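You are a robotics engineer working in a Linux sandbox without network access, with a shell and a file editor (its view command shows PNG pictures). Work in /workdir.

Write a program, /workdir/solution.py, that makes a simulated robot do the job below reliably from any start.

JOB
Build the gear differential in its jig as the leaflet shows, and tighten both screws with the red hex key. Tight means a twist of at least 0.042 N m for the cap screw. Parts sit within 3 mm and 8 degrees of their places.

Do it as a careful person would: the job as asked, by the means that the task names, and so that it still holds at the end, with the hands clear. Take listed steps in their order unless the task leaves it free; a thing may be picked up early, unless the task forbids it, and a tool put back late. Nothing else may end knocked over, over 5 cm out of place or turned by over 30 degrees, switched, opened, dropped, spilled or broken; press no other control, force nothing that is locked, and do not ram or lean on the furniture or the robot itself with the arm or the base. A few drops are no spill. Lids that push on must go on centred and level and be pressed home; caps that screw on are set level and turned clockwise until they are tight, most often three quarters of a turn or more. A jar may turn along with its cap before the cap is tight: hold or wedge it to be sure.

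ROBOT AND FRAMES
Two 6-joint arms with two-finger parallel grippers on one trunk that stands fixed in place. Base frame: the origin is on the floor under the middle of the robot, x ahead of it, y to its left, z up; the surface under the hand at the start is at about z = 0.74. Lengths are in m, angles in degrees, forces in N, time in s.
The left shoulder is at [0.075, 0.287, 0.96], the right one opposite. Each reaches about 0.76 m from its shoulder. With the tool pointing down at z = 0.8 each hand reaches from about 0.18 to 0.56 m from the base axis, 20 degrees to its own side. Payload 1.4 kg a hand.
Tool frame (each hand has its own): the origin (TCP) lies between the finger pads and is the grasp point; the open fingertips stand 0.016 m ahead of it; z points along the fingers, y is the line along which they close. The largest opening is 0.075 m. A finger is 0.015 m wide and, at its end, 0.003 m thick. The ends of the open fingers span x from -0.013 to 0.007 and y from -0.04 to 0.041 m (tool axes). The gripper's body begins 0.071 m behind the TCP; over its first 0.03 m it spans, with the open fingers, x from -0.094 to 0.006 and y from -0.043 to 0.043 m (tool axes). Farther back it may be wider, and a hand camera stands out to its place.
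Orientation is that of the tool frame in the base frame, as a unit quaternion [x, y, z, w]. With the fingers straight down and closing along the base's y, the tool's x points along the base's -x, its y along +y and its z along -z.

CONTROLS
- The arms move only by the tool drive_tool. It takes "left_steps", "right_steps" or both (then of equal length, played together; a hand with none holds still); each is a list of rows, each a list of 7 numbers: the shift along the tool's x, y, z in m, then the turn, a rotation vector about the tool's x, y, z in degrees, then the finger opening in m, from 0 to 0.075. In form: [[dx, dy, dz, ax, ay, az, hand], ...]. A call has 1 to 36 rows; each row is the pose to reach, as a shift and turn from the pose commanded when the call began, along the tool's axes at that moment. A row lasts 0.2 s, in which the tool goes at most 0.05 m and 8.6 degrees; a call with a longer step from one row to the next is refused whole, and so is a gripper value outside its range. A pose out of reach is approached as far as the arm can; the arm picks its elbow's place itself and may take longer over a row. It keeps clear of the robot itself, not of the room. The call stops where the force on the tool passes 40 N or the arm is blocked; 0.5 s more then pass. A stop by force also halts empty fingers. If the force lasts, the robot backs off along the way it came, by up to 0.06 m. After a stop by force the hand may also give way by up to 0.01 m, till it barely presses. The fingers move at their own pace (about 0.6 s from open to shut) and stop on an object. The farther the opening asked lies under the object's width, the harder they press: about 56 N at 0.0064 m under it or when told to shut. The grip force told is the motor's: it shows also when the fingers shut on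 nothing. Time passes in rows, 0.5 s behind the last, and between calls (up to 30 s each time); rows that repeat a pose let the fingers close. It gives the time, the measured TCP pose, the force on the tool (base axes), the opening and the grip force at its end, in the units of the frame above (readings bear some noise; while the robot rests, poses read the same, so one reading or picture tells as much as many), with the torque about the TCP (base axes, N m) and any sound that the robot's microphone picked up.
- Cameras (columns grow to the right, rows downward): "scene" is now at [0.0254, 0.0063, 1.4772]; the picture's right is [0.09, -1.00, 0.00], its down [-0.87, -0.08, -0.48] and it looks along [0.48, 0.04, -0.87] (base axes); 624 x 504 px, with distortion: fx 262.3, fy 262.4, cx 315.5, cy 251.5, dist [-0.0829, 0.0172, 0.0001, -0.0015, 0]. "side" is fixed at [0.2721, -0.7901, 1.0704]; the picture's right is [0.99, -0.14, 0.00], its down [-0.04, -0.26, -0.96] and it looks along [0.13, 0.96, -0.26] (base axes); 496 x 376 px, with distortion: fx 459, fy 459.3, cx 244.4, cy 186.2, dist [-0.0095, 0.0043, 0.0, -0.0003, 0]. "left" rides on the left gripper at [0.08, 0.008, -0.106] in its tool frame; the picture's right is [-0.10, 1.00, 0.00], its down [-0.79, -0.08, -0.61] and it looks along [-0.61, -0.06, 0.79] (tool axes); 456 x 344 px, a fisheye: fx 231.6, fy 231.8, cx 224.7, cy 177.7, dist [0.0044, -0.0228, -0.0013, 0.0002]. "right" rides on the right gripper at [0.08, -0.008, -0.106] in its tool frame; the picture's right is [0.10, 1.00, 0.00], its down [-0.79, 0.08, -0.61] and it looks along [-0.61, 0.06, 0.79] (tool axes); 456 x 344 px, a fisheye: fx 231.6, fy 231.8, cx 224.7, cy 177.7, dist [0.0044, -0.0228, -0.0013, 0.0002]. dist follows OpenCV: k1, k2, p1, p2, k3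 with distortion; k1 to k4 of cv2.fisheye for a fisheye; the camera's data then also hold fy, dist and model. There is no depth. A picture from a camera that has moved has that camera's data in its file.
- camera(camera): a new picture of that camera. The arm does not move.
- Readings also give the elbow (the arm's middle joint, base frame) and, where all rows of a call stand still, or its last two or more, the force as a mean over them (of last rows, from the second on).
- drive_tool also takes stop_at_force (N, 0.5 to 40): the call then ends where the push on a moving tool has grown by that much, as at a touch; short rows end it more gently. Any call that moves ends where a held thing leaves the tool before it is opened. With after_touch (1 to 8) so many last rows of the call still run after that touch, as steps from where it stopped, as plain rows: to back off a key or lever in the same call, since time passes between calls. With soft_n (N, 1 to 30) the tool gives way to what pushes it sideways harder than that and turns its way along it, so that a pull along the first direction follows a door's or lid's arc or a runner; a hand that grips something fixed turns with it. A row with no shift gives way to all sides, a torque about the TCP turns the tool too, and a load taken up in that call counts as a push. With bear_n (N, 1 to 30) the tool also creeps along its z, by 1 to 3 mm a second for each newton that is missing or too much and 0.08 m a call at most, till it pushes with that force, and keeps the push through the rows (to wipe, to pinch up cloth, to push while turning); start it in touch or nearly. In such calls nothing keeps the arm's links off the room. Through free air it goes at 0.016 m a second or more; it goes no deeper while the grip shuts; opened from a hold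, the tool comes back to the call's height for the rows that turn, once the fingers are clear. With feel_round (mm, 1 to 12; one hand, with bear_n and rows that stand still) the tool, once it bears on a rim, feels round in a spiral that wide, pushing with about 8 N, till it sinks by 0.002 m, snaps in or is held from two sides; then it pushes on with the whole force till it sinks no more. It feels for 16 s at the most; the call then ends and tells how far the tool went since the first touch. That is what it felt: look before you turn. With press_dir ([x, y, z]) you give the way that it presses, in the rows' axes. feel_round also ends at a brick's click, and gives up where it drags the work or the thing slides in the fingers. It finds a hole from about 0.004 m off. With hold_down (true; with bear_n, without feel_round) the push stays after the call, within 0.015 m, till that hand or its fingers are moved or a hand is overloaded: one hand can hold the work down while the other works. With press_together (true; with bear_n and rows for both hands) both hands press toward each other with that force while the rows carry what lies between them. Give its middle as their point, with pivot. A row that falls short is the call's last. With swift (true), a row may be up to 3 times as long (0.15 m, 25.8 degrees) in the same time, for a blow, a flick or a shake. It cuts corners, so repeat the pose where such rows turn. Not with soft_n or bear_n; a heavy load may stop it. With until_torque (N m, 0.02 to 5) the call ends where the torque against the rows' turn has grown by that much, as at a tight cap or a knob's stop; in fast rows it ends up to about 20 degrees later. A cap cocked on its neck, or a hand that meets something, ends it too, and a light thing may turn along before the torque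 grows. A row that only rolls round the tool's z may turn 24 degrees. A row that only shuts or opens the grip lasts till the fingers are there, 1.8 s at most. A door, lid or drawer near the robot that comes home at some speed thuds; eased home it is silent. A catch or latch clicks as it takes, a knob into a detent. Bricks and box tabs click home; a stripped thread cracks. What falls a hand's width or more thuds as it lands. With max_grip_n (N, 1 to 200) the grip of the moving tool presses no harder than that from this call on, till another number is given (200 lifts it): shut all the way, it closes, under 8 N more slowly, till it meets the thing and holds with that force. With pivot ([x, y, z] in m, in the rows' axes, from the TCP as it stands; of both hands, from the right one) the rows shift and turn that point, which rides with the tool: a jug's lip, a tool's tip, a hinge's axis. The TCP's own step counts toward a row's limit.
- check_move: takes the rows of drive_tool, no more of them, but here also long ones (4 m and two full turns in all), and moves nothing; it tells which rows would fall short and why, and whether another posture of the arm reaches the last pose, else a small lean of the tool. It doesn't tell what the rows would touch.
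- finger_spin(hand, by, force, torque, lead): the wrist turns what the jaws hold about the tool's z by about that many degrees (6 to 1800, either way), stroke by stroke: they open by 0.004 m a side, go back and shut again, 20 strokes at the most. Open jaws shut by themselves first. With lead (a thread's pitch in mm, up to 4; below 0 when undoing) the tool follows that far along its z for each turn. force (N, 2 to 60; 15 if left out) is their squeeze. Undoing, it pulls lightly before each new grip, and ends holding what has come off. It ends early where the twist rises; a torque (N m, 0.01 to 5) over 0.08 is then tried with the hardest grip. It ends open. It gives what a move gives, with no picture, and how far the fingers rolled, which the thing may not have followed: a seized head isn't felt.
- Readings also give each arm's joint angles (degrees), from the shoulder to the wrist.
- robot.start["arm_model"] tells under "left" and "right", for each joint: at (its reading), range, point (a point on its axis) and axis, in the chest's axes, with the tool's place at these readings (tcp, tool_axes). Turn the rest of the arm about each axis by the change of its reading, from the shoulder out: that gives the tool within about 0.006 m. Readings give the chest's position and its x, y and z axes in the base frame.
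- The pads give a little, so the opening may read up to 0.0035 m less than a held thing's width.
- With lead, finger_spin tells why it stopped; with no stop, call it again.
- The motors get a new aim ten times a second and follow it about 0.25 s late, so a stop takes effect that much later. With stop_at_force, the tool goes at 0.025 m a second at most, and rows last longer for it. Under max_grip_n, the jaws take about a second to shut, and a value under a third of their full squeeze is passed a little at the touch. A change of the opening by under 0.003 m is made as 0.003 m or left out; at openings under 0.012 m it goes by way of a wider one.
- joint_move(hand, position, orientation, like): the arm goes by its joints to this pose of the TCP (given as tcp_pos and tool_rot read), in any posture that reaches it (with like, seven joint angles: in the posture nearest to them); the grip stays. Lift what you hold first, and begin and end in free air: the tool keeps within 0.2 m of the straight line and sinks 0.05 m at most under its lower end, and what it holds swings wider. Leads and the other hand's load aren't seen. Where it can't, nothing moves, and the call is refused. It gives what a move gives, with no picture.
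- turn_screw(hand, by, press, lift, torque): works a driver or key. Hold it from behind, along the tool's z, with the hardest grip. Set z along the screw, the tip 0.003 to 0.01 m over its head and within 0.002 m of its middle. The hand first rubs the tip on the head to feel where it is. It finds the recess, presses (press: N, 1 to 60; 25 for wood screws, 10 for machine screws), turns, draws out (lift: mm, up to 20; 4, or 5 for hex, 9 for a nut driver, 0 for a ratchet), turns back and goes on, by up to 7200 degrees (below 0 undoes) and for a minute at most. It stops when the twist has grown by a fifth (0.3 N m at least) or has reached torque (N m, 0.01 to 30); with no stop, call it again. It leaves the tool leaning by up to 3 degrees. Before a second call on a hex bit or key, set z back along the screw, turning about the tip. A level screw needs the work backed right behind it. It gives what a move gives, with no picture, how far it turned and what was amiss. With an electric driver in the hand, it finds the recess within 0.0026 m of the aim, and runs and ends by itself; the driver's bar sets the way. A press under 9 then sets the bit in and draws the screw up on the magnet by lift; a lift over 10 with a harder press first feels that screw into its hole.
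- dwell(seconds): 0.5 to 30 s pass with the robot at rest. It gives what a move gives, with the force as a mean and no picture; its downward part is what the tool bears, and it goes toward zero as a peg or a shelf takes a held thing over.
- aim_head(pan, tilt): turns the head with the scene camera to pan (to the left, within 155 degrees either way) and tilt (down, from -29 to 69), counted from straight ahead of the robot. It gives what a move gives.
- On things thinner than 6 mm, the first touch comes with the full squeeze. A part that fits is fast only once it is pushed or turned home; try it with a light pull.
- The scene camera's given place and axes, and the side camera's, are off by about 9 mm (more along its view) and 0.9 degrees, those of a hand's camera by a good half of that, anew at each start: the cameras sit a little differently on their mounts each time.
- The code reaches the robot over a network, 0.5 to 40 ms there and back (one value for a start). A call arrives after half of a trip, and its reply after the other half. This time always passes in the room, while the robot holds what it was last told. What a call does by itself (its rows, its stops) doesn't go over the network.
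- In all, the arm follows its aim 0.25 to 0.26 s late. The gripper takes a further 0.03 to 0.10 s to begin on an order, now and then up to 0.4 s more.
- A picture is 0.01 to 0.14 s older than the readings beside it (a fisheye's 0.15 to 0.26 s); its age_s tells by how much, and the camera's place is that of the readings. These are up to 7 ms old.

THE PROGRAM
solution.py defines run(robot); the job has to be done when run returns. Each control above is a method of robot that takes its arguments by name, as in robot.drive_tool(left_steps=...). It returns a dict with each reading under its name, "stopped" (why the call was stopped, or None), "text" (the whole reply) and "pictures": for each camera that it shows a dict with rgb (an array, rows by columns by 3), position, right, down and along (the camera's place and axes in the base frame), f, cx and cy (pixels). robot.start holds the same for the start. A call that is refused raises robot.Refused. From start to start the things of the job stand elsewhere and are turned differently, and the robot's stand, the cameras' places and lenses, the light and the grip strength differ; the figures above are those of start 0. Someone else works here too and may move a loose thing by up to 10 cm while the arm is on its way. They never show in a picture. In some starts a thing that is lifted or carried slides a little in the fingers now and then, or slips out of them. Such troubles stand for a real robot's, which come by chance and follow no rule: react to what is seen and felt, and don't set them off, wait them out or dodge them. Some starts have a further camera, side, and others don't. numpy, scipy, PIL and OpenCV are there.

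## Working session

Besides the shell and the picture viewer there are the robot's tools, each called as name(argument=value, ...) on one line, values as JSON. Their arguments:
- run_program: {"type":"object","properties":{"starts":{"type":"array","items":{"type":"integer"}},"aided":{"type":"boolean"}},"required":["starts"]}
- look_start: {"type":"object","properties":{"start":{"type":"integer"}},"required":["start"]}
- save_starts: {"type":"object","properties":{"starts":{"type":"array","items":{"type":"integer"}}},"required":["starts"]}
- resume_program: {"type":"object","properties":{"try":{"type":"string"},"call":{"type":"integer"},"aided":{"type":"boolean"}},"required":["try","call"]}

Start 0 reads:
t: 0.0
left_tcp_pos: [0.2547, 0.0919, 1.0238]
left_tool_rot: [0.005, 1.0, -0.006, -0.003]
left_ft_force: [0.4, -0.7, 0.6]
left_wrist_torque: [-0.03, 0.01, -0.01]
left_opening: 0.075
left_grip_force: 0.0
left_joint angles: [40.8, 10.4, 0.0, 83.2, 86.1, 89.3, 40.2]
left_elbow: [0.111, 0.256, 1.2201]
right_tcp_pos: [0.3371, -0.2038, 0.964]
right_tool_rot: [-0.003, 1.0, 0.006, 0.001]
right_ft_force: [-0.3, -0.3, -0.2]
right_wrist_torque: [-0.03, -0.01, 0.02]
right_opening: 0.075
right_grip_force: 0.0
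right_joint angles: [16.4, 13.6, 0.0, 92.9, 73.2, 89.3, 16.1]
right_elbow: [0.139, -0.277, 1.217]
chest position: [-0.0, -0.0001, 0.96]
chest axes: [[1.0, 0.0, 0.0], [0.0, 1.0, 0.0], [0.0, 0.0, 1.0]]
head pan, tilt: [5.1, 61.0]
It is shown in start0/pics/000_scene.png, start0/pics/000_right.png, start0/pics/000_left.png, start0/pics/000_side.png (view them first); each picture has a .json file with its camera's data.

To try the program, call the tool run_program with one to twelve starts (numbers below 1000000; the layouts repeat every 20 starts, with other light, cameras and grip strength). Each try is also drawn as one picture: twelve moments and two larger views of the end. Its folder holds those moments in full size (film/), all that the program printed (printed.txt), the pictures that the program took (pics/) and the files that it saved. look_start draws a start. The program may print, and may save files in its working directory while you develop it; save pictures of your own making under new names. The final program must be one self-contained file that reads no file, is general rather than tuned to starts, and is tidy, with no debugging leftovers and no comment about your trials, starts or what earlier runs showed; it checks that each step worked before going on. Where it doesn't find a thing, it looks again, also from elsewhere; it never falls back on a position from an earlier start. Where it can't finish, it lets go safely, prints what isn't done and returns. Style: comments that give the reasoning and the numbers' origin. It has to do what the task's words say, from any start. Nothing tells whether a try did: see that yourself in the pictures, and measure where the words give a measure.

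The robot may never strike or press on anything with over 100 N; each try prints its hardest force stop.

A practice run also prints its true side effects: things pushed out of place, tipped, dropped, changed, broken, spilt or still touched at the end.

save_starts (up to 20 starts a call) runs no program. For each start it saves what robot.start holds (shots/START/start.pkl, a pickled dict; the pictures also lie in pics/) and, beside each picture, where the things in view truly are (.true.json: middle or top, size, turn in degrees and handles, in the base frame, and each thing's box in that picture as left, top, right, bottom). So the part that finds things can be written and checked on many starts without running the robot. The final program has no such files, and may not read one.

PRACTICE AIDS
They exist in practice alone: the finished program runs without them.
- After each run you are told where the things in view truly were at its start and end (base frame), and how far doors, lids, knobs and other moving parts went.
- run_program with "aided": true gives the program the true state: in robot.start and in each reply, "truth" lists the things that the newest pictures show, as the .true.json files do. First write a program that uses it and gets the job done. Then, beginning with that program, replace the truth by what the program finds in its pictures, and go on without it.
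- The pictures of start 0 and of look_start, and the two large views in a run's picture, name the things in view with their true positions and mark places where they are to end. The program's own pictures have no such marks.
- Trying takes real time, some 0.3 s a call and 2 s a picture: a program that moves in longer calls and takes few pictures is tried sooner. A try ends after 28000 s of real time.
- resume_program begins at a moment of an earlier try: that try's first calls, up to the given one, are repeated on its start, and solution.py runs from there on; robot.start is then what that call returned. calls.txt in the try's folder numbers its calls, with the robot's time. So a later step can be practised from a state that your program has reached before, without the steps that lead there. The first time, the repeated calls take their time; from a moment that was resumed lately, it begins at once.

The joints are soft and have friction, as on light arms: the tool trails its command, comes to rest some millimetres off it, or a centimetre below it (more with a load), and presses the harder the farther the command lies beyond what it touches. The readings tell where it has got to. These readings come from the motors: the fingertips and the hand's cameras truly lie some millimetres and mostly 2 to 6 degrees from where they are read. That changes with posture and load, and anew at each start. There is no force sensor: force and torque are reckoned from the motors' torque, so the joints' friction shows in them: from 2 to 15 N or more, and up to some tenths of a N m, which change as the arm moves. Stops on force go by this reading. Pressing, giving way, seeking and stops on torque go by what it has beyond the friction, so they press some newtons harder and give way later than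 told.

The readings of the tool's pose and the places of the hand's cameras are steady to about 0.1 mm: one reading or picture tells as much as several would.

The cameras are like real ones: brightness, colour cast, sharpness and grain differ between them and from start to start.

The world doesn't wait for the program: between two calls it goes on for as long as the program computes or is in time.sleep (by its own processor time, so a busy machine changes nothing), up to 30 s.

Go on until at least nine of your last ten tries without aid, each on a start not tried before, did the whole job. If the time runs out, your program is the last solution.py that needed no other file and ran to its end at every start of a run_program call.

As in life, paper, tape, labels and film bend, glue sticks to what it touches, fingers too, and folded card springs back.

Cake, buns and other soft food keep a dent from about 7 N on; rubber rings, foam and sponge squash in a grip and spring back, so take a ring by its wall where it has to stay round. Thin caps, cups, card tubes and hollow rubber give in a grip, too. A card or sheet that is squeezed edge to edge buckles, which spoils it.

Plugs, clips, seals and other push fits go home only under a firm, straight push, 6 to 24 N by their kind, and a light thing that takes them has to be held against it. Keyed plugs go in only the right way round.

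```bash
cd /workdir; ls -laR . | head -50; cat start0/pics/*.json; nproc; free -g; python3 -V
```

```text
.:
total 16
drwxr-xr-x  4 agent agent 4096 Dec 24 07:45 .
drwxr-xr-x 22 root  root  4096 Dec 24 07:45 ..
drwxr-xr-x  2 agent agent 4096 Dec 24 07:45 pics
drwxr-xr-x  3 agent agent 4096 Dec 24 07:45 start0

./pics:
total 8
drwxr-xr-x 2 agent agent 4096 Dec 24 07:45 .
drwxr-xr-x 4 agent agent 4096 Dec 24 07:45 ..

./start0:
total 12
drwxr-xr-x 3 agent agent 4096 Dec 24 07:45 .
drwxr-xr-x 4 agent agent 4096 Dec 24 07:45 ..
drwxr-xr-x 2 agent agent 4096 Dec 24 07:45 pics

./start0/pics:
total 1140
drwxr-xr-x 2 agent agent   4096 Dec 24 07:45 .
drwxr-xr-x 3 agent agent   4096 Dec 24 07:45 ..
-rw-r--r-- 1 agent agent    277 Jan  1  1970 000_left.json
-rw-r--r-- 1 agent agent 212671 Jan  1  1970 000_left.png
-rw-r--r-- 1 agent agent    276 Jan  1  1970 000_right.json
-rw-r--r-- 1 agent agent 251460 Jan  1  1970 000_right.png
-rw-r--r-- 1 agent agent    277 Jan  1  1970 000_scene.json
-rw-r--r-- 1 agent agent 399026 Jan  1  1970 000_scene.png
-rw-r--r-- 1 agent agent    274 Jan  1  1970 000_side.json
-rw-r--r-- 1 agent agent 273199 Jan  1  1970 000_side.png
{"position": [0.1763, 0.1015, 1.1298], "right": [0.1082, 0.9941, -0.0123], "down": [0.7889, -0.0783, 0.6095], "along": [0.6049, -0.0757, -0.7927], "f": 231.6, "cx": 224.7, "cy": 177.7, "fy": 231.8, "dist": [0.0044, -0.0228, -0.0013, 0.0002], "model": "fisheye", "age_s": 0.209}{"position": [0.2573, -0.2131, 1.0699], "right": [-0.1016, 0.9947, 0.0123], "down": [0.7855, 0.0726, 0.6146], "along": [0.6105, 0.0721, -0.7887], "f": 231.6, "cx": 224.7, "cy": 177.7, "fy": 231.8, "dist": [0.0044, -0.0228, -0.0013, 0.0002], "model": "fisheye", "age_s": 0.257}{"position": [0.0254, 0.0063, 1.4772], "right": [0.0882, -0.9961, 0.0], "down":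 [-0.8711, -0.0771, -0.4849], "along": [0.4831, 0.0428, -0.8745], "f": 262.3, "cx": 315.5, "cy": 251.5, "fy": 262.4, "dist": [-0.0829, 0.0172, 0.0001, -0.0015, 0], "model": "radial", "age_s": 0.021}{"position": [0.2721, -0.7901, 1.0704], "right": [0.9903, -0.1389, 0.0], "down": [-0.0367, -0.2617, -0.9644], "along": [0.134, 0.9551, -0.2643], "f": 459.0, "cx": 244.4, "cy": 186.2, "fy": 459.3, "dist": [-0.0095, 0.0043, 0.0, -0.0003, 0], "model": "radial", "age_s": 0.066}2
               total        used        free      shared  buff/cache   available
Mem:               3           0           3           0           0           3
Swap:              0           0           0
Python 3.13.15
```

View /workdir/start0/pics/000_scene.png

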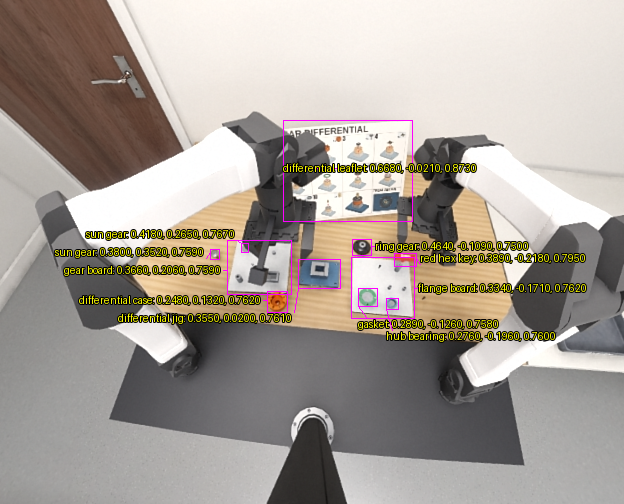

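View /workdir/start0/pics/000_right.png

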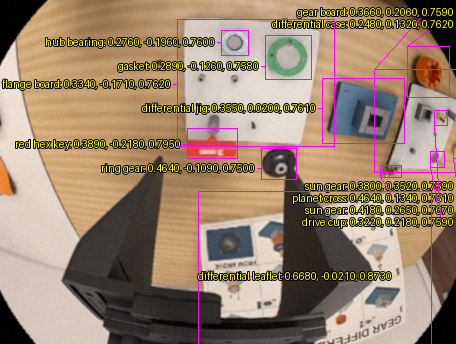

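View /workdir/start0/pics/000_left.png

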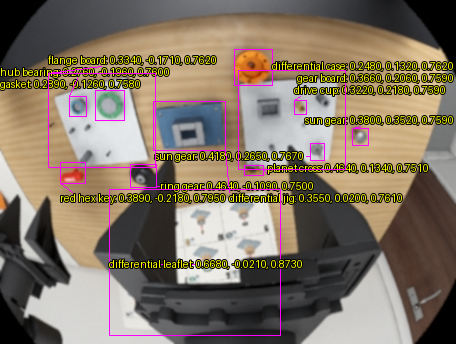

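View /workdir/start0/pics/000_side.png

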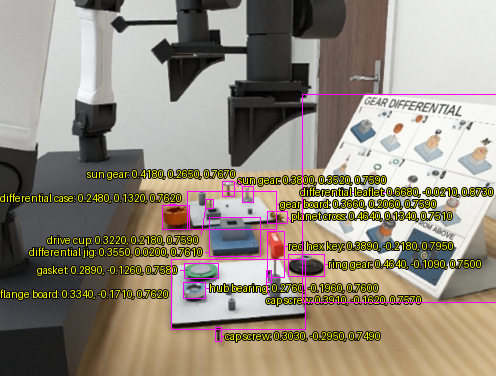

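save_starts(starts=[0,1,2,3,4,5,6,7,8,9,10,11,12,13,14,15,16,17,18,19])

```text
shots/0: start.pkl, pics/000_scene.true.json, pics/000_right.true.json, pics/000_left.true.json, pics/000_side.true.json
shots/1: start.pkl, pics/000_scene.true.json, pics/000_right.true.json, pics/000_left.true.json, pics/000_side.true.json
shots/2: start.pkl, pics/000_scene.true.json, pics/000_right.true.json, pics/000_left.true.json, pics/000_side.true.json
shots/3: start.pkl, pics/000_scene.true.json, pics/000_right.true.json, pics/000_left.true.json, pics/000_side.true.json
shots/4: start.pkl, pics/000_scene.true.json, pics/000_right.true.json, pics/000_left.true.json, pics/000_side.true.json
shots/5: start.pkl, pics/000_scene.true.json, pics/000_right.true.json, pics/000_left.true.json, pics/000_side.true.json
shots/6: start.pkl, pics/000_scene.true.json, pics/000_right.true.json, pics/000_left.true.json, pics/000_side.true.json
shots/7: start.pkl, pics/000_scene.true.json, pics/000_right.true.json, pics/000_left.true.json, pics/000_side.true.json
shots/8: start.pkl, pics/000_scene.true.json, pics/000_right.true.json, pics/000_left.true.json, pics/000_side.true.json
shots/9: start.pkl, pics/000_scene.true.json, pics/000_right.true.json, pics/000_left.true.json, pics/000_side.true.json
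shots/10: start.pkl, pics/000_scene.true.json, pics/000_right.true.json, pics/000_left.true.json, pics/000_side.true.json
shots/11: start.pkl, pics/000_scene.true.json, pics/000_right.true.json, pics/000_left.true.json, pics/000_side.true.json
shots/12: start.pkl, pics/000_scene.true.json, pics/000_right.true.json, pics/000_left.true.json, pics/000_side.true.json
shots/13: start.pkl, pics/000_scene.true.json, pics/000_right.true.json, pics/000_left.true.json, pics/000_side.true.json
shots/14: start.pkl, pics/000_scene.true.json, pics/000_right.true.json, pics/000_left.true.json, pics/000_side.true.json
shots/15: start.pkl, pics/000_scene.true.json, pics/000_right.true.json, pics/000_left.true.json, pics/000_side.true.json
shots/16: start.pkl, pics/000_scene.true.json, pics/000_right.true.json, pics/000_left.true.json, pics/000_side.true.json
shots/17: start.pkl, pics/000_scene.true.json, pics/000_right.true.json, pics/000_left.true.json, pics/000_side.true.json
shots/18: start.pkl, pics/000_scene.true.json, pics/000_right.true.json, pics/000_left.true.json, pics/000_side.true.json
shots/19: start.pkl, pics/000_scene.true.json, pics/000_right.true.json, pics/000_left.true.json, pics/000_side.true.json
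```

```bash
cd /workdir; ls shots/0 shots/0/pics; for c in scene right left side; do echo $c; cat shots/0/pics/000_$c.true.json; echo; done; python3 -c "
import pickle
d=pickle.load(open('shots/0/start.pkl','rb'))
for k,v in d.items():
    if k=='pictures':
        for c,p in v.items(): print(c,{a:(b if a!='rgb' else b.shape) for a,b in p.items()})
    else: print(k,':',v)
"; pip list 2>/dev/null
```

```text
shots/0:
pics
start.pkl

shots/0/pics:
000_left.json
000_left.png
000_left.true.json
000_right.json
000_right.png
000_right.true.json
000_scene.json
000_scene.png
000_scene.true.json
000_side.json
000_side.png
000_side.true.json
scene
{"time_s": 0.0, "things": [{"name": "differential case", "centre": [0.248, 0.132, 0.762], "size": [0.054, 0.054, 0.044], "yaw": 120.0, "tilt": 0, "foot_top_z": [0.74, 0.784], "box": [267, 291, 287, 312]}, {"name": "sun gear", "centre": [0.38, 0.352, 0.759], "size": [0.028, 0.028, 0.038], "yaw": 91.0, "tilt": 0, "foot_top_z": [0.74, 0.778], "box": [210, 249, 219, 259]}, {"name": "planet cross", "centre": [0.464, 0.134, 0.751], "size": [0.049, 0.049, 0.015], "yaw": -44.0, "tilt": 25, "foot_top_z": [0.73, 0.772]}, {"name": "sun gear", "centre": [0.418, 0.265, 0.767], "size": [0.028, 0.028, 0.038], "yaw": -86.0, "tilt": 180, "foot_top_z": [0.748, 0.786], "box": [241, 243, 248, 252]}, {"name": "gasket", "centre": [0.289, -0.126, 0.758], "size": [0.054, 0.054, 0.002], "yaw": -90.0, "tilt": 0, "foot_top_z": [0.757, 0.758], "box": [358, 288, 377, 306]}, {"name": "ring gear", "centre": [0.464, -0.109, 0.75], "size": [0.059, 0.059, 0.021], "yaw": -40.0, "tilt": 0, "foot_top_z": [0.74, 0.761], "box": [352, 239, 371, 255]}, {"name": "hub bearing", "centre": [0.276, -0.196, 0.76], "size": [0.032, 0.032, 0.008], "yaw": -90.0, "tilt": 0, "foot_top_z":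 [0.756, 0.764], "box": [386, 298, 398, 309]}, {"name": "drive cup", "centre": [0.322, 0.218, 0.759], "size": [0.016, 0.016, 0.022], "yaw": -171.0, "tilt": 0, "foot_top_z": [0.748, 0.77]}, {"name": "cap screw", "centre": [0.391, -0.162, 0.757], "size": [0.007, 0.007, 0.018], "yaw": 123.0, "tilt": 0, "foot_top_z": [0.748, 0.766]}, {"name": "cap screw", "centre": [0.303, -0.295, 0.749], "size": [0.007, 0.007, 0.018], "yaw": -140.0, "tilt": 0, "foot_top_z": [0.74, 0.758]}, {"name": "red hex key", "centre": [0.389, -0.218, 0.795], "size": [0.056, 0.014, 0.094], "yaw": -90.0, "tilt": 0, "foot_top_z": [0.748, 0.842], "box": [394, 253, 416, 266]}, {"name": "flange board", "centre": [0.334, -0.171, 0.762], "size": [0.18, 0.18, 0.044], "yaw": -90.0, "tilt": 0, "foot_top_z": [0.74, 0.784], "box": [351, 257, 414, 318]}, {"name": "differential jig", "centre": [0.355, 0.02, 0.761], "size": [0.12, 0.084, 0.043], "yaw": -90.0, "tilt": 0, "foot_top_z": [0.74, 0.783], "box": [298, 259, 340, 288]}, {"name": "gear board", "centre": [0.366, 0.206, 0.759], "size": [0.18, 0.18, 0.039], "yaw": -86.0, "tilt": 0, "foot_top_z": [0.74, 0.779], "box": [227, 240, 291, 294]}, {"name": "differential leaflet", "centre": [0.668, -0.021, 0.873], "size": [0.42, 0.193, 0.265], "yaw": -77.0, "tilt": 0, "foot_top_z": [0.74, 1.005], "box": [283, 120, 412, 221]}]}
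right
{"time_s": 0.0, "things": [{"name": "differential case", "centre": [0.248, 0.132, 0.762], "size": [0.054, 0.054, 0.044], "yaw": 120.0, "tilt": 0, "foot_top_z": [0.74, 0.784], "box": [407, 46, 449, 97]}, {"name": "sun gear", "centre": [0.38, 0.352, 0.759], "size": [0.028, 0.028, 0.038], "yaw": 91.0, "tilt": 0, "foot_top_z": [0.74, 0.778], "box": [453, 144, 465, 158]}, {"name": "planet cross", "centre": [0.464, 0.134, 0.751], "size": [0.049, 0.049, 0.015], "yaw": -44.0, "tilt": 25, "foot_top_z": [0.73, 0.772], "box": [380, 165, 401, 177]}, {"name": "sun gear", "centre": [0.418, 0.265, 0.767], "size": [0.028, 0.028, 0.038], "yaw": -86.0, "tilt": 180, "foot_top_z": [0.748, 0.786], "box": [430, 151, 444, 167]}, {"name": "gasket", "centre": [0.289, -0.126, 0.758], "size": [0.054, 0.054, 0.002], "yaw": -90.0, "tilt": 0, "foot_top_z": [0.757, 0.758], "box": [265, 35, 311, 79]}, {"name": "ring gear", "centre": [0.464, -0.109, 0.75], "size": [0.059, 0.059, 0.021], "yaw": -40.0, "tilt": 0, "foot_top_z": [0.74, 0.761], "box": [261, 148, 296, 179]}, {"name": "hub bearing", "centre": [0.276, -0.196, 0.76], "size": [0.032, 0.032, 0.008], "yaw": -90.0, "tilt": 0, "foot_top_z": [0.756, 0.764], "box": [221, 30, 248, 55]}, {"name": "drive cup", "centre": [0.322, 0.218, 0.759], "size": [0.016, 0.016, 0.022], "yaw": -171.0, "tilt": 0, "foot_top_z": [0.748, 0.77], "box": [434, 110, 447, 125]}, {"name": "cap screw", "centre": [0.391, -0.162, 0.757], "size": [0.007, 0.007, 0.018], "yaw": 123.0, "tilt": 0, "foot_top_z": [0.748, 0.766]}, {"name": "cap screw", "centre": [0.303, -0.295, 0.749], "size": [0.007, 0.007, 0.018], "yaw": -140.0, "tilt": 0, "foot_top_z": [0.74, 0.758]}, {"name": "red hex key", "centre": [0.389, -0.218, 0.795], "size": [0.056, 0.014, 0.094], "yaw": -90.0, "tilt": 0,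 "foot_top_z": [0.748, 0.842], "box": [187, 128, 237, 158]}, {"name": "flange board", "centre": [0.334, -0.171, 0.762], "size": [0.18, 0.18, 0.044], "yaw": -90.0, "tilt": 0, "foot_top_z": [0.74, 0.784], "box": [177, 19, 334, 146]}, {"name": "differential jig", "centre": [0.355, 0.02, 0.761], "size": [0.12, 0.084, 0.043], "yaw": -90.0, "tilt": 0, "foot_top_z": [0.74, 0.783], "box": [322, 78, 404, 143]}, {"name": "gear board", "centre": [0.366, 0.206, 0.759], "size": [0.18, 0.18, 0.039], "yaw": -86.0, "tilt": 0, "foot_top_z": [0.74, 0.779], "box": [374, 69, 466, 172]}, {"name": "differential leaflet", "centre": [0.668, -0.021, 0.873], "size": [0.42, 0.193, 0.265], "yaw": -77.0, "tilt": 0, "foot_top_z": [0.74, 1.005], "box": [198, 191, 431, 362]}]}
left
{"time_s": 0.0, "things": [{"name": "differential case", "centre": [0.248, 0.132, 0.762], "size": [0.054, 0.054, 0.044], "yaw": 120.0, "tilt": 0, "foot_top_z": [0.74, 0.784], "box": [234, 49, 272, 85]}, {"name": "sun gear", "centre": [0.38, 0.352, 0.759], "size": [0.028, 0.028, 0.038], "yaw": 91.0, "tilt": 0, "foot_top_z": [0.74, 0.778], "box": [352, 128, 368, 145]}, {"name": "planet cross", "centre": [0.464, 0.134, 0.751], "size": [0.049, 0.049, 0.015], "yaw": -44.0, "tilt": 25, "foot_top_z": [0.73, 0.772], "box": [244, 165, 263, 175]}, {"name": "sun gear", "centre": [0.418, 0.265, 0.767], "size": [0.028, 0.028, 0.038], "yaw": -86.0, "tilt": 180, "foot_top_z": [0.748, 0.786], "box": [310, 143, 324, 160]}, {"name": "gasket", "centre": [0.289, -0.126, 0.758], "size": [0.054, 0.054, 0.002], "yaw": -90.0, "tilt": 0, "foot_top_z": [0.757, 0.758], "box": [95, 90, 124, 120]}, {"name": "ring gear", "centre": [0.464, -0.109, 0.75], "size": [0.059, 0.059, 0.021], "yaw": -40.0, "tilt": 0, "foot_top_z": [0.74, 0.761], "box": [130, 164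, 156, 187]}, {"name": "hub bearing", "centre": [0.276, -0.196, 0.76], "size": [0.032, 0.032, 0.008], "yaw": -90.0, "tilt": 0, "foot_top_z": [0.756, 0.764], "box": [69, 96, 86, 116]}, {"name": "drive cup", "centre": [0.322, 0.218, 0.759], "size": [0.016, 0.016, 0.022], "yaw": -171.0, "tilt": 0, "foot_top_z": [0.748, 0.77], "box": [294, 100, 306, 114]}, {"name": "cap screw", "centre": [0.391, -0.162, 0.757], "size": [0.007, 0.007, 0.018], "yaw": 123.0, "tilt": 0, "foot_top_z": [0.748, 0.766]}, {"name": "cap screw", "centre": [0.303, -0.295, 0.749], "size": [0.007, 0.007, 0.018], "yaw": -140.0, "tilt": 0, "foot_top_z": [0.74, 0.758]}, {"name": "red hex key", "centre": [0.389, -0.218, 0.795], "size": [0.056, 0.014, 0.094], "yaw": -90.0, "tilt": 0, "foot_top_z": [0.748, 0.842], "box": [60, 162, 85, 183]}, {"name": "flange board", "centre": [0.334, -0.171, 0.762], "size": [0.18, 0.18, 0.044], "yaw": -90.0, "tilt": 0, "foot_top_z": [0.74, 0.784], "box": [48, 73, 155, 167]}, {"name": "differential jig", "centre": [0.355, 0.02, 0.761], "size": [0.12, 0.084, 0.043], "yaw": -90.0, "tilt": 0, "foot_top_z": [0.74, 0.783], "box": [153, 101, 225, 150]}, {"name": "gear board", "centre": [0.366, 0.206, 0.759], "size": [0.18, 0.18, 0.039], "yaw": -86.0, "tilt": 0, "foot_top_z": [0.74, 0.779], "box": [238, 70, 345, 169]}, {"name": "differential leaflet", "centre": [0.668, -0.021, 0.873], "size": [0.42, 0.193, 0.265], "yaw": -77.0, "tilt": 0, "foot_top_z": [0.74, 1.005], "box": [109, 189, 280, 335]}]}
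side
{"time_s": 0.0, "things": [{"name": "differential case", "centre": [0.248, 0.132, 0.762], "size": [0.054, 0.054, 0.044], "yaw": 120.0, "tilt": 0, "foot_top_z": [0.74, 0.784], "box": [162, 205, 189, 229]}, {"name": "sun gear", "centre": [0.38, 0.352, 0.759], "size": [0.028, 0.028, 0.038], "yaw": 91.0, "tilt": 0, "foot_top_z": [0.74, 0.778], "box": [222, 181, 234, 196]}, {"name": "planet cross", "centre": [0.464, 0.134, 0.751], "size": [0.049, 0.049, 0.015], "yaw": -44.0, "tilt": 25, "foot_top_z": [0.73, 0.772], "box": [267, 211, 287, 223]}, {"name": "sun gear", "centre": [0.418, 0.265, 0.767], "size": [0.028, 0.028, 0.038], "yaw": -86.0, "tilt": 180, "foot_top_z": [0.748, 0.786], "box": [242, 186, 253, 202]}, {"name": "gasket", "centre": [0.289, -0.126, 0.758], "size": [0.054, 0.054, 0.002], "yaw": -90.0, "tilt": 0, "foot_top_z": [0.757, 0.758], "box": [184, 263, 218, 278]}, {"name": "ring gear", "centre": [0.464, -0.109, 0.75], "size": [0.059, 0.059, 0.021], "yaw": -40.0, "tilt": 0, "foot_top_z": [0.74, 0.761], "box": [288, 254, 324, 276]}, {"name": "hub bearing", "centre": [0.276, -0.196, 0.76], "size": [0.032, 0.032, 0.008], "yaw": -90.0, "tilt": 0, "foot_top_z": [0.756, 0.764], "box": [183, 282, 205, 298]}, {"name": "drive cup", "centre": [0.322, 0.218, 0.759], "size": [0.016, 0.016, 0.022], "yaw": -171.0, "tilt": 0, "foot_top_z": [0.748, 0.77], "box": [205, 199, 213, 208]}, {"name": "cap screw", "centre": [0.391, -0.162, 0.757], "size": [0.007, 0.007, 0.018], "yaw": 123.0, "tilt": 0, "foot_top_z": [0.748, 0.766], "box": [266, 270, 271, 282]}, {"name": "cap screw", "centre": [0.303, -0.295, 0.749], "size": [0.007, 0.007, 0.018], "yaw": -140.0, "tilt": 0, "foot_top_z": [0.74, 0.758], "box": [215, 327, 221, 341]}, {"name": "red hex key", "centre": [0.389, -0.218, 0.795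], "size": [0.056, 0.014, 0.094], "yaw": -90.0, "tilt": 0, "foot_top_z": [0.748, 0.842], "box": [267, 231, 284, 277]}, {"name": "flange board", "centre": [0.334, -0.171, 0.762], "size": [0.18, 0.18, 0.044], "yaw": -90.0, "tilt": 0, "foot_top_z": [0.74, 0.784], "box": [171, 259, 305, 329]}, {"name": "differential jig", "centre": [0.355, 0.02, 0.761], "size": [0.12, 0.084, 0.043], "yaw": -90.0, "tilt": 0, "foot_top_z": [0.74, 0.783], "box": [209, 217, 260, 256]}, {"name": "gear board", "centre": [0.366, 0.206, 0.759], "size": [0.18, 0.18, 0.039], "yaw": -86.0, "tilt": 0, "foot_top_z": [0.74, 0.779], "box": [187, 191, 276, 229]}, {"name": "differential leaflet", "centre": [0.668, -0.021, 0.873], "size": [0.42, 0.193, 0.265], "yaw": -77.0, "tilt": 0, "foot_top_z": [0.74, 1.005], "box": [302, 94, 497, 302]}]}
stopped : None
text : t: 0.0
left_tcp_pos: [0.2547, 0.0919, 1.0238]
left_tool_rot: [0.005, 1.0, -0.006, -0.003]
left_ft_force: [0.4, -0.7, 0.6]
left_wrist_torque: [-0.03, 0.01, -0.01]
left_opening: 0.075
left_grip_force: 0.0
left_joint angles: [40.8, 10.4, 0.0, 83.2, 86.1, 89.3, 40.2]
left_elbow: [0.111, 0.256, 1.2201]
right_tcp_pos: [0.3371, -0.2038, 0.964]
right_tool_rot: [-0.003, 1.0, 0.006, 0.001]
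right_ft_force: [-0.3, -0.3, -0.2]
right_wrist_torque: [-0.03, -0.01, 0.02]
right_opening: 0.075
right_grip_force: 0.0
right_joint angles: [16.4, 13.6, 0.0, 92.9, 73.2, 89.3, 16.1]
right_elbow: [0.139, -0.277, 1.217]
chest position: [-0.0, -0.0001, 0.96]
chest axes: [[1.0, 0.0, 0.0], [0.0, 1.0, 0.0], [0.0, 0.0, 1.0]]
head pan, tilt: [5.1, 61.0]
t : 0.0
left_tcp_pos : [0.2547, 0.0919, 1.0238]
left_tool_rot : [0.005, 1.0, -0.006, -0.003]
left_ft_force : [0.4, -0.7, 0.6]
left_wrist_torque : [-0.03, 0.01, -0.01]
left_opening : 0.075
left_grip_force : 0.0
left_joint angles : [40.8, 10.4, 0.0, 83.2, 86.1, 89.3, 40.2]
left_elbow : [0.111, 0.256, 1.2201]
right_tcp_pos : [0.3371, -0.2038, 0.964]
right_tool_rot : [-0.003, 1.0, 0.006, 0.001]
right_ft_force : [-0.3, -0.3, -0.2]
right_wrist_torque : [-0.03, -0.01, 0.02]
right_opening : 0.075
right_grip_force : 0.0
right_joint angles : [16.4, 13.6, 0.0, 92.9, 73.2, 89.3, 16.1]
right_elbow : [0.139, -0.277, 1.217]
chest position : [-0.0, -0.0001, 0.96]
chest axes : [[1.0, 0.0, 0.0], [0.0, 1.0, 0.0], [0.0, 0.0, 1.0]]
head pan, tilt : [5.1, 61.0]
scene {'position': array([0.0254, 0.0063, 1.4772]), 'right': array([ 0.0882, -0.9961,  0.    ]), 'down': array([-0.8711, -0.0771, -0.4849]), 'along': array([ 0.4831,  0.0428, -0.8745]), 'f': 262.3, 'cx': 315.5, 'cy': 251.5, 'fy': 262.4, 'dist': array([-0.0829,  0.0172,  0.0001, -0.0015,  0.    ]), 'model': 'radial', 'age_s': 0.021, 'rgb': (504, 624, 3)}
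right {'position': array([ 0.2573, -0.2131,  1.0699]), 'right': array([-0.1016,  0.9947,  0.0123]), 'down': array([0.7855, 0.0726, 0.6146]), 'along': array([ 0.6105,  0.0721, -0.7887]), 'f': 231.6, 'cx': 224.7, 'cy': 177.7, 'fy': 231.8, 'dist': array([ 0.0044, -0.0228, -0.0013,  0.0002]), 'model': 'fisheye', 'age_s': 0.257, 'rgb': (344, 456, 3)}
left {'position': array([0.1763, 0.1015, 1.1298]), 'right': array([ 0.1082,  0.9941, -0.0123]), 'down': array([ 0.7889, -0.0783,  0.6095]), 'along': array([ 0.6049, -0.0757, -0.7927]), 'f': 231.6, 'cx': 224.7, 'cy': 177.7, 'fy': 231.8, 'dist': array([ 0.0044, -0.0228, -0.0013,  0.0002]), 'model': 'fisheye', 'age_s': 0.209, 'rgb': (344, 456, 3)}
side {'position': array([ 0.2721, -0.7901,  1.0704]), 'right': array([ 0.9903, -0.1389,  0.    ]), 'down': array([-0.0367, -0.2617, -0.9644]), 'along': array([ 0.134 ,  0.9551, -0.2643]), 'f': 459.0, 'cx': 244.4, 'cy': 186.2, 'fy': 459.3, 'dist': array([-0.0095,  0.0043,  0.    , -0.0003,  0.    ]), 'model': 'radial', 'age_s': 0.066, 'rgb': (376, 496, 3)}
arm_model : {'left': {'at': [40.75, 10.41, 0.0, 83.24, 86.1, 89.29, 40.19], 'range': [[-148.0, 173.0], [-88.0, 118.0], [0.0, 0.0], [2.0, 175.0], [-88.0, 88.0], [2.0, 178.0], [-118.0, 118.0]], 'point': [[0.06, 0.3, -0.0409], [0.0751, 0.2869, 0.0], [0.0751, 0.2869, 0.0], [0.1113, 0.2558, 0.2597], [0.2994, 0.0937, 0.3039], [0.3296, 0.0677, 0.2301], [0.2995, 0.0931, 0.1946]], 'axis': [[0.0, 0.0, -1.0], [0.6528, 0.7576, 0.0], [0.0, 0.0, 0.0], [0.6528, 0.7576, 0.0], [0.6528, 0.7576, 0.0], [0.7576, -0.6528, 0.0042], [0.0049, 0.0122, 0.9999]], 'slides': [False, False, False, False, False, False, False], 'tcp': [0.2548, 0.0919, 0.0638], 'tool_axes': [[-0.9999, 0.0098, 0.0048], [0.0097, 0.9999, -0.0123], [-0.0049, -0.0122, -0.9999]]}, 'right': {'at':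 [16.41, 13.61, 0.0, 92.93, 73.18, 89.34, 16.11], 'range': [[-148.0, 173.0], [-88.0, 118.0], [0.0, 0.0], [2.0, 175.0], [-88.0, 88.0], [2.0, 178.0], [-118.0, 118.0]], 'point': [[0.06, -0.3, -0.0409], [0.0792, -0.2943, 0.0], [0.0792, -0.2943, 0.0], [0.1388, -0.2768, 0.2566], [0.3804, -0.2056, 0.2444], [0.4187, -0.1943, 0.1705], [0.3809, -0.2051, 0.1351]], 'axis': [[0.0, 0.0, 1.0], [-0.2826, 0.9593, 0.0], [0.0, 0.0, 0.0], [-0.2826, 0.9593, 0.0], [-0.2826, 0.9593, 0.0], [-0.9592, -0.2826, -0.0049], [0.0015, 0.0124, -0.9999]], 'slides': [False, False, False, False, False, False, False], 'tcp': [0.3371, -0.2037, 0.004], 'tool_axes': [[-1.0, -0.0052, -0.0016], [-0.0053, 0.9999, 0.0124], [0.0015, 0.0124, -0.9999]]}}
```

```bash
cd /workdir; python3 -c "
import numpy, scipy, cv2, PIL; print(numpy.__version__, scipy.__version__, cv2.__version__, PIL.__version__)
import importlib
for m in ['matplotlib','sklearn','skimage','torch','numba','mujoco']:
    try: importlib.import_module(m); print(m,'ok')
    except Exception as e: print(m,'no')
"; which gcc g++ cc
mkdir -p view; cat > up.py <<'E'
import sys,cv2
def up(src,dst,k=3,box=None):
    im=cv2.imread(src)
    if box: im=im[box[1]:box[3],box[0]:box[2]]
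    cv2.imwrite(dst,cv2.resize(im,None,fx=k,fy=k,interpolation=cv2.INTER_CUBIC))
if __name__=='__main__':
    a=sys.argv
    up(a[1],a[2],float(a[3]),[int(x) for x in a[4:8]] if len(a)>4 else None)
E
python3 up.py shots/0/pics/000_scene.png view/a.png 5 190 110 450 330
python3 up.py shots/0/pics/000_side.png view/b.png 4 140 80 496 360
python3 - <<'E'
import json,glob
for s in range(20):
    T={}
    for c in ['scene','left','right','side']:
        try: d=json.load(open(f'shots/{s}/pics/000_{c}.true.json'))
        except: continue
        break
    print('---',s)
    for t in d['things']:
        print('  %-22s'%t['name'],t['centre'],t['size'],t['yaw'],t['tilt'],t['foot_top_z'], {k:v for k,v in t.items() if k not in('name','centre','size','yaw','tilt','foot_top_z','box')} or '')
    if s>=5: break
E
```

```text
2.3.5 1.16.1 4.12.0 12.3.0
matplotlib no
sklearn no
skimage no
torch no
numba no
mujoco ok
--- 0
  differential case      [0.248, 0.132, 0.762] [0.054, 0.054, 0.044] 120.0 0 [0.74, 0.784] 
  sun gear               [0.38, 0.352, 0.759] [0.028, 0.028, 0.038] 91.0 0 [0.74, 0.778] 
  planet cross           [0.464, 0.134, 0.751] [0.049, 0.049, 0.015] -44.0 25 [0.73, 0.772] 
  sun gear               [0.418, 0.265, 0.767] [0.028, 0.028, 0.038] -86.0 180 [0.748, 0.786] 
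  gasket                 [0.289, -0.126, 0.758] [0.054, 0.054, 0.002] -90.0 0 [0.757, 0.758] 
  ring gear              [0.464, -0.109, 0.75] [0.059, 0.059, 0.021] -40.0 0 [0.74, 0.761] 
  hub bearing            [0.276, -0.196, 0.76] [0.032, 0.032, 0.008] -90.0 0 [0.756, 0.764] 
  drive cup              [0.322, 0.218, 0.759] [0.016, 0.016, 0.022] -171.0 0 [0.748, 0.77] 
  cap screw              [0.391, -0.162, 0.757] [0.007, 0.007, 0.018] 123.0 0 [0.748, 0.766] 
  cap screw              [0.303, -0.295, 0.749] [0.007, 0.007, 0.018] -140.0 0 [0.74, 0.758] 
  red hex key            [0.389, -0.218, 0.795] [0.056, 0.014, 0.094] -90.0 0 [0.748, 0.842] 
  flange board           [0.334, -0.171, 0.762] [0.18, 0.18, 0.044] -90.0 0 [0.74, 0.784] 
  differential jig       [0.355, 0.02, 0.761] [0.12, 0.084, 0.043] -90.0 0 [0.74, 0.783] 
  gear board             [0.366, 0.206, 0.759] [0.18, 0.18, 0.039] -86.0 0 [0.74, 0.779] 
  differential leaflet   [0.668, -0.021, 0.873] [0.42, 0.193, 0.265] -77.0 0 [0.74, 1.005] 
--- 1
  differential case      [0.245, 0.128, 0.762] [0.054, 0.054, 0.044] 81.0 0 [0.74, 0.784] 
  sun gear               [0.364, 0.384, 0.759] [0.028, 0.028, 0.038] 28.0 0 [0.74, 0.778] 
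  planet cross           [0.46, 0.142, 0.748] [0.049, 0.049, 0.015] 54.0 5 [0.739, 0.758] 
  sun gear               [0.41, 0.285, 0.767] [0.028, 0.028, 0.038] -90.0 180 [0.748, 0.786] 
  gasket                 [0.29, -0.144, 0.758] [0.054, 0.054, 0.002] -85.0 0 [0.757, 0.758] 
  ring gear              [0.461, -0.132, 0.75] [0.059, 0.059, 0.021] 102.0 0 [0.74, 0.761] 
  hub bearing            [0.283, -0.215, 0.76] [0.032, 0.032, 0.008] -85.0 0 [0.756, 0.764] 
  drive cup              [0.27, 0.192, 0.759] [0.016, 0.016, 0.022] 57.0 0 [0.748, 0.77] 
  cap screw              [0.36, -0.135, 0.757] [0.007, 0.007, 0.018] -175.0 0 [0.748, 0.766] 
  cap screw              [0.293, -0.259, 0.757] [0.007, 0.007, 0.018] -130.0 0 [0.748, 0.766] 
  red hex key            [0.397, -0.229, 0.795] [0.056, 0.014, 0.094] -85.0 0 [0.748, 0.842] 
  flange board           [0.339, -0.186, 0.762] [0.18, 0.18, 0.044] -85.0 0 [0.74, 0.784] 
  differential jig       [0.355, 0.02, 0.761] [0.12, 0.084, 0.043] -90.0 0 [0.74, 0.783] 
  gear board             [0.355, 0.23, 0.759] [0.18, 0.18, 0.039] -90.0 0 [0.74, 0.779] 
--- 2
  differential case      [0.256, 0.288, 0.762] [0.054, 0.054, 0.044] 46.0 0 [0.74, 0.784] 
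  sun gear               [0.347, 0.262, 0.767] [0.028, 0.028, 0.038] 3.0 0 [0.748, 0.786] 
  planet cross           [0.399, 0.151, 0.758] [0.049, 0.049, 0.015] 133.0 12 [0.746, 0.77] 
  sun gear               [0.4, 0.225, 0.767] [0.028, 0.028, 0.038] -94.0 180 [0.748, 0.786] 
  gasket                 [0.316, -0.203, 0.758] [0.054, 0.054, 0.002] -88.0 0 [0.757, 0.758] 
  ring gear              [0.431, -0.202, 0.758] [0.059, 0.059, 0.021] 43.0 0 [0.748, 0.769] 
  hub bearing            [0.305, -0.273, 0.76] [0.032, 0.032, 0.008] -88.0 0 [0.756, 0.764] 
  drive cup              [0.236, 0.177, 0.748] [0.016, 0.016, 0.022] -96.0 88 [0.737, 0.759] 
  cap screw              [0.378, -0.14, 0.749] [0.007, 0.007, 0.018] -110.0 0 [0.74, 0.758] 
  cap screw              [0.319, -0.322, 0.757] [0.007, 0.007, 0.018] 89.0 0 [0.748, 0.766] 
  red hex key            [0.419, -0.293, 0.795] [0.056, 0.014, 0.094] -88.0 0 [0.748, 0.842] 
  flange board           [0.362, -0.246, 0.762] [0.18, 0.18, 0.044] -88.0 0 [0.74, 0.784] 
  gear board             [0.342, 0.174, 0.759] [0.18, 0.18, 0.039] -94.0 0 [0.74, 0.779] 
  differential jig       [0.355, -0.03, 0.761] [0.12, 0.084, 0.043] -90.0 0 [0.74, 0.783] 
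  differential leaflet   [0.658, -0.021, 0.873] [0.42, 0.193, 0.265] -85.0 0 [0.74, 1.005] 
--- 3
  differential case      [0.3, 0.126, 0.77] [0.054, 0.054, 0.044] -84.0 2 [0.747, 0.793] 
  sun gear               [0.355, 0.226, 0.767] [0.028, 0.028, 0.038] 13.0 0 [0.748, 0.786] 
  planet cross           [0.421, 0.083, 0.755] [0.049, 0.049, 0.015] 15.0 33 [0.735, 0.775] 
  sun gear               [0.416, 0.23, 0.767] [0.028, 0.028, 0.038] -78.0 180 [0.748, 0.786] 
  gasket                 [0.321, -0.171, 0.758] [0.054, 0.054, 0.002] -95.0 0 [0.757, 0.758] 
  ring gear              [0.461, -0.141, 0.756] [0.059, 0.059, 0.021] 44.0 12 [0.739, 0.774] 
  hub bearing            [0.302, -0.24, 0.76] [0.032, 0.032, 0.008] -95.0 0 [0.756, 0.764] 
  drive cup              [0.373, 0.162, 0.759] [0.016, 0.016, 0.022] 102.0 0 [0.748, 0.77] 
  cap screw              [0.421, -0.343, 0.749] [0.007, 0.007, 0.018] 178.0 0 [0.74, 0.758] 
  cap screw              [0.285, -0.352, 0.749] [0.007, 0.007, 0.018] 102.0 0 [0.74, 0.758] 
  red hex key            [0.413, -0.272, 0.795] [0.056, 0.014, 0.094] -95.0 0 [0.748, 0.842] 
  flange board           [0.362, -0.22, 0.762] [0.18, 0.18, 0.044] -95.0 0 [0.74, 0.784] 
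  differential jig       [0.355, -0.03, 0.761] [0.12, 0.084, 0.043] -90.0 0 [0.74, 0.783] 
  gear board             [0.374, 0.165, 0.759] [0.18, 0.18, 0.039] -78.0 0 [0.74, 0.779] 
  differential leaflet   [0.681, -0.066, 0.873] [0.42, 0.193, 0.265] -91.0 0 [0.74, 1.005] 
--- 4
  differential case      [0.435, 0.044, 0.766] [0.054, 0.054, 0.044] 11.0 87 [0.732, 0.8] 
  sun gear               [0.466, 0.32, 0.759] [0.028, 0.028, 0.038] -108.0 0 [0.74, 0.778] 
  planet cross           [0.546, 0.165, 0.755] [0.049, 0.049, 0.015] -80.0 0 [0.748, 0.763] 
  sun gear               [0.548, 0.23, 0.767] [0.028, 0.028, 0.038] -90.0 180 [0.748, 0.786] 
  gasket                 [0.444, -0.2, 0.758] [0.054, 0.054, 0.002] -89.0 0 [0.757, 0.758] 
  ring gear              [0.565, -0.153, 0.758] [0.059, 0.059, 0.021] -15.0 14 [0.74, 0.775] 
  hub bearing            [0.432, -0.27, 0.76] [0.032, 0.032, 0.008] -89.0 0 [0.756, 0.764] 
  drive cup              [0.386, 0.223, 0.748] [0.016, 0.016, 0.022] 90.0 90 [0.739, 0.757] 
  cap screw              [0.45, -0.157, 0.757] [0.007, 0.007, 0.018] 169.0 0 [0.748, 0.766] 
  cap screw              [0.514, -0.363, 0.749] [0.007, 0.007, 0.018] -110.0 0 [0.74, 0.758] 
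  red hex key            [0.545, -0.292, 0.795] [0.056, 0.014, 0.094] -89.0 0 [0.748, 0.842] 
  flange board           [0.49, -0.244, 0.762] [0.18, 0.18, 0.044] -89.0 0 [0.74, 0.784] 
  differential jig       [0.505, -0.03, 0.761] [0.12, 0.084, 0.043] -90.0 0 [0.74, 0.783] 
  gear board             [0.493, 0.175, 0.759] [0.18, 0.18, 0.039] -90.0 0 [0.74, 0.779] 
--- 5
  differential case      [0.346, 0.064, 0.762] [0.054, 0.054, 0.044] -171.0 0 [0.74, 0.784] 
  sun gear               [0.576, 0.315, 0.759] [0.028, 0.028, 0.038] 129.0 0 [0.74, 0.778] 
  planet cross           [0.367, 0.235, 0.748] [0.049, 0.049, 0.015] -38.0 6 [0.737, 0.759] 
  sun gear               [0.51, 0.185, 0.767] [0.028, 0.028, 0.038] -90.0 180 [0.748, 0.786] 
  gasket                 [0.375, -0.245, 0.758] [0.054, 0.054, 0.002] -84.0 0 [0.757, 0.758] 
  ring gear              [0.461, -0.236, 0.758] [0.059, 0.059, 0.021] -84.0 0 [0.748, 0.769] 
  hub bearing            [0.37, -0.316, 0.76] [0.032, 0.032, 0.008] -84.0 0 [0.756, 0.764] 
  drive cup              [0.456, 0.027, 0.751] [0.016, 0.016, 0.022] -167.0 0 [0.74, 0.762] 
  cap screw              [0.449, -0.365, 0.757] [0.007, 0.007, 0.018] 123.0 0 [0.748, 0.766] 
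  red hex key            [0.484, -0.327, 0.795] [0.056, 0.014, 0.094] -84.0 0 [0.748, 0.842] 
  flange board           [0.424, -0.285, 0.762] [0.18, 0.18, 0.044] -84.0 0 [0.74, 0.784] 
  differential jig       [0.455, -0.08, 0.761] [0.12, 0.084, 0.043] -90.0 0 [0.74, 0.783] 
  gear board             [0.455, 0.13, 0.759] [0.18, 0.18, 0.039] -90.0 0 [0.74, 0.779] 
  differential leaflet   [0.736, -0.162, 0.873] [0.42, 0.193, 0.265] -79.0 0 [0.74, 1.005] which: no gcc in (/usr/local/sbin:/usr/local/bin:/usr/sbin:/usr/bin:/sbin:/bin)
which: no g++ in (/usr/local/sbin:/usr/local/bin:/usr/sbin:/usr/bin:/sbin:/bin)
which: no cc in (/usr/local/sbin:/usr/local/bin:/usr/sbin:/usr/bin:/sbin:/bin)
```

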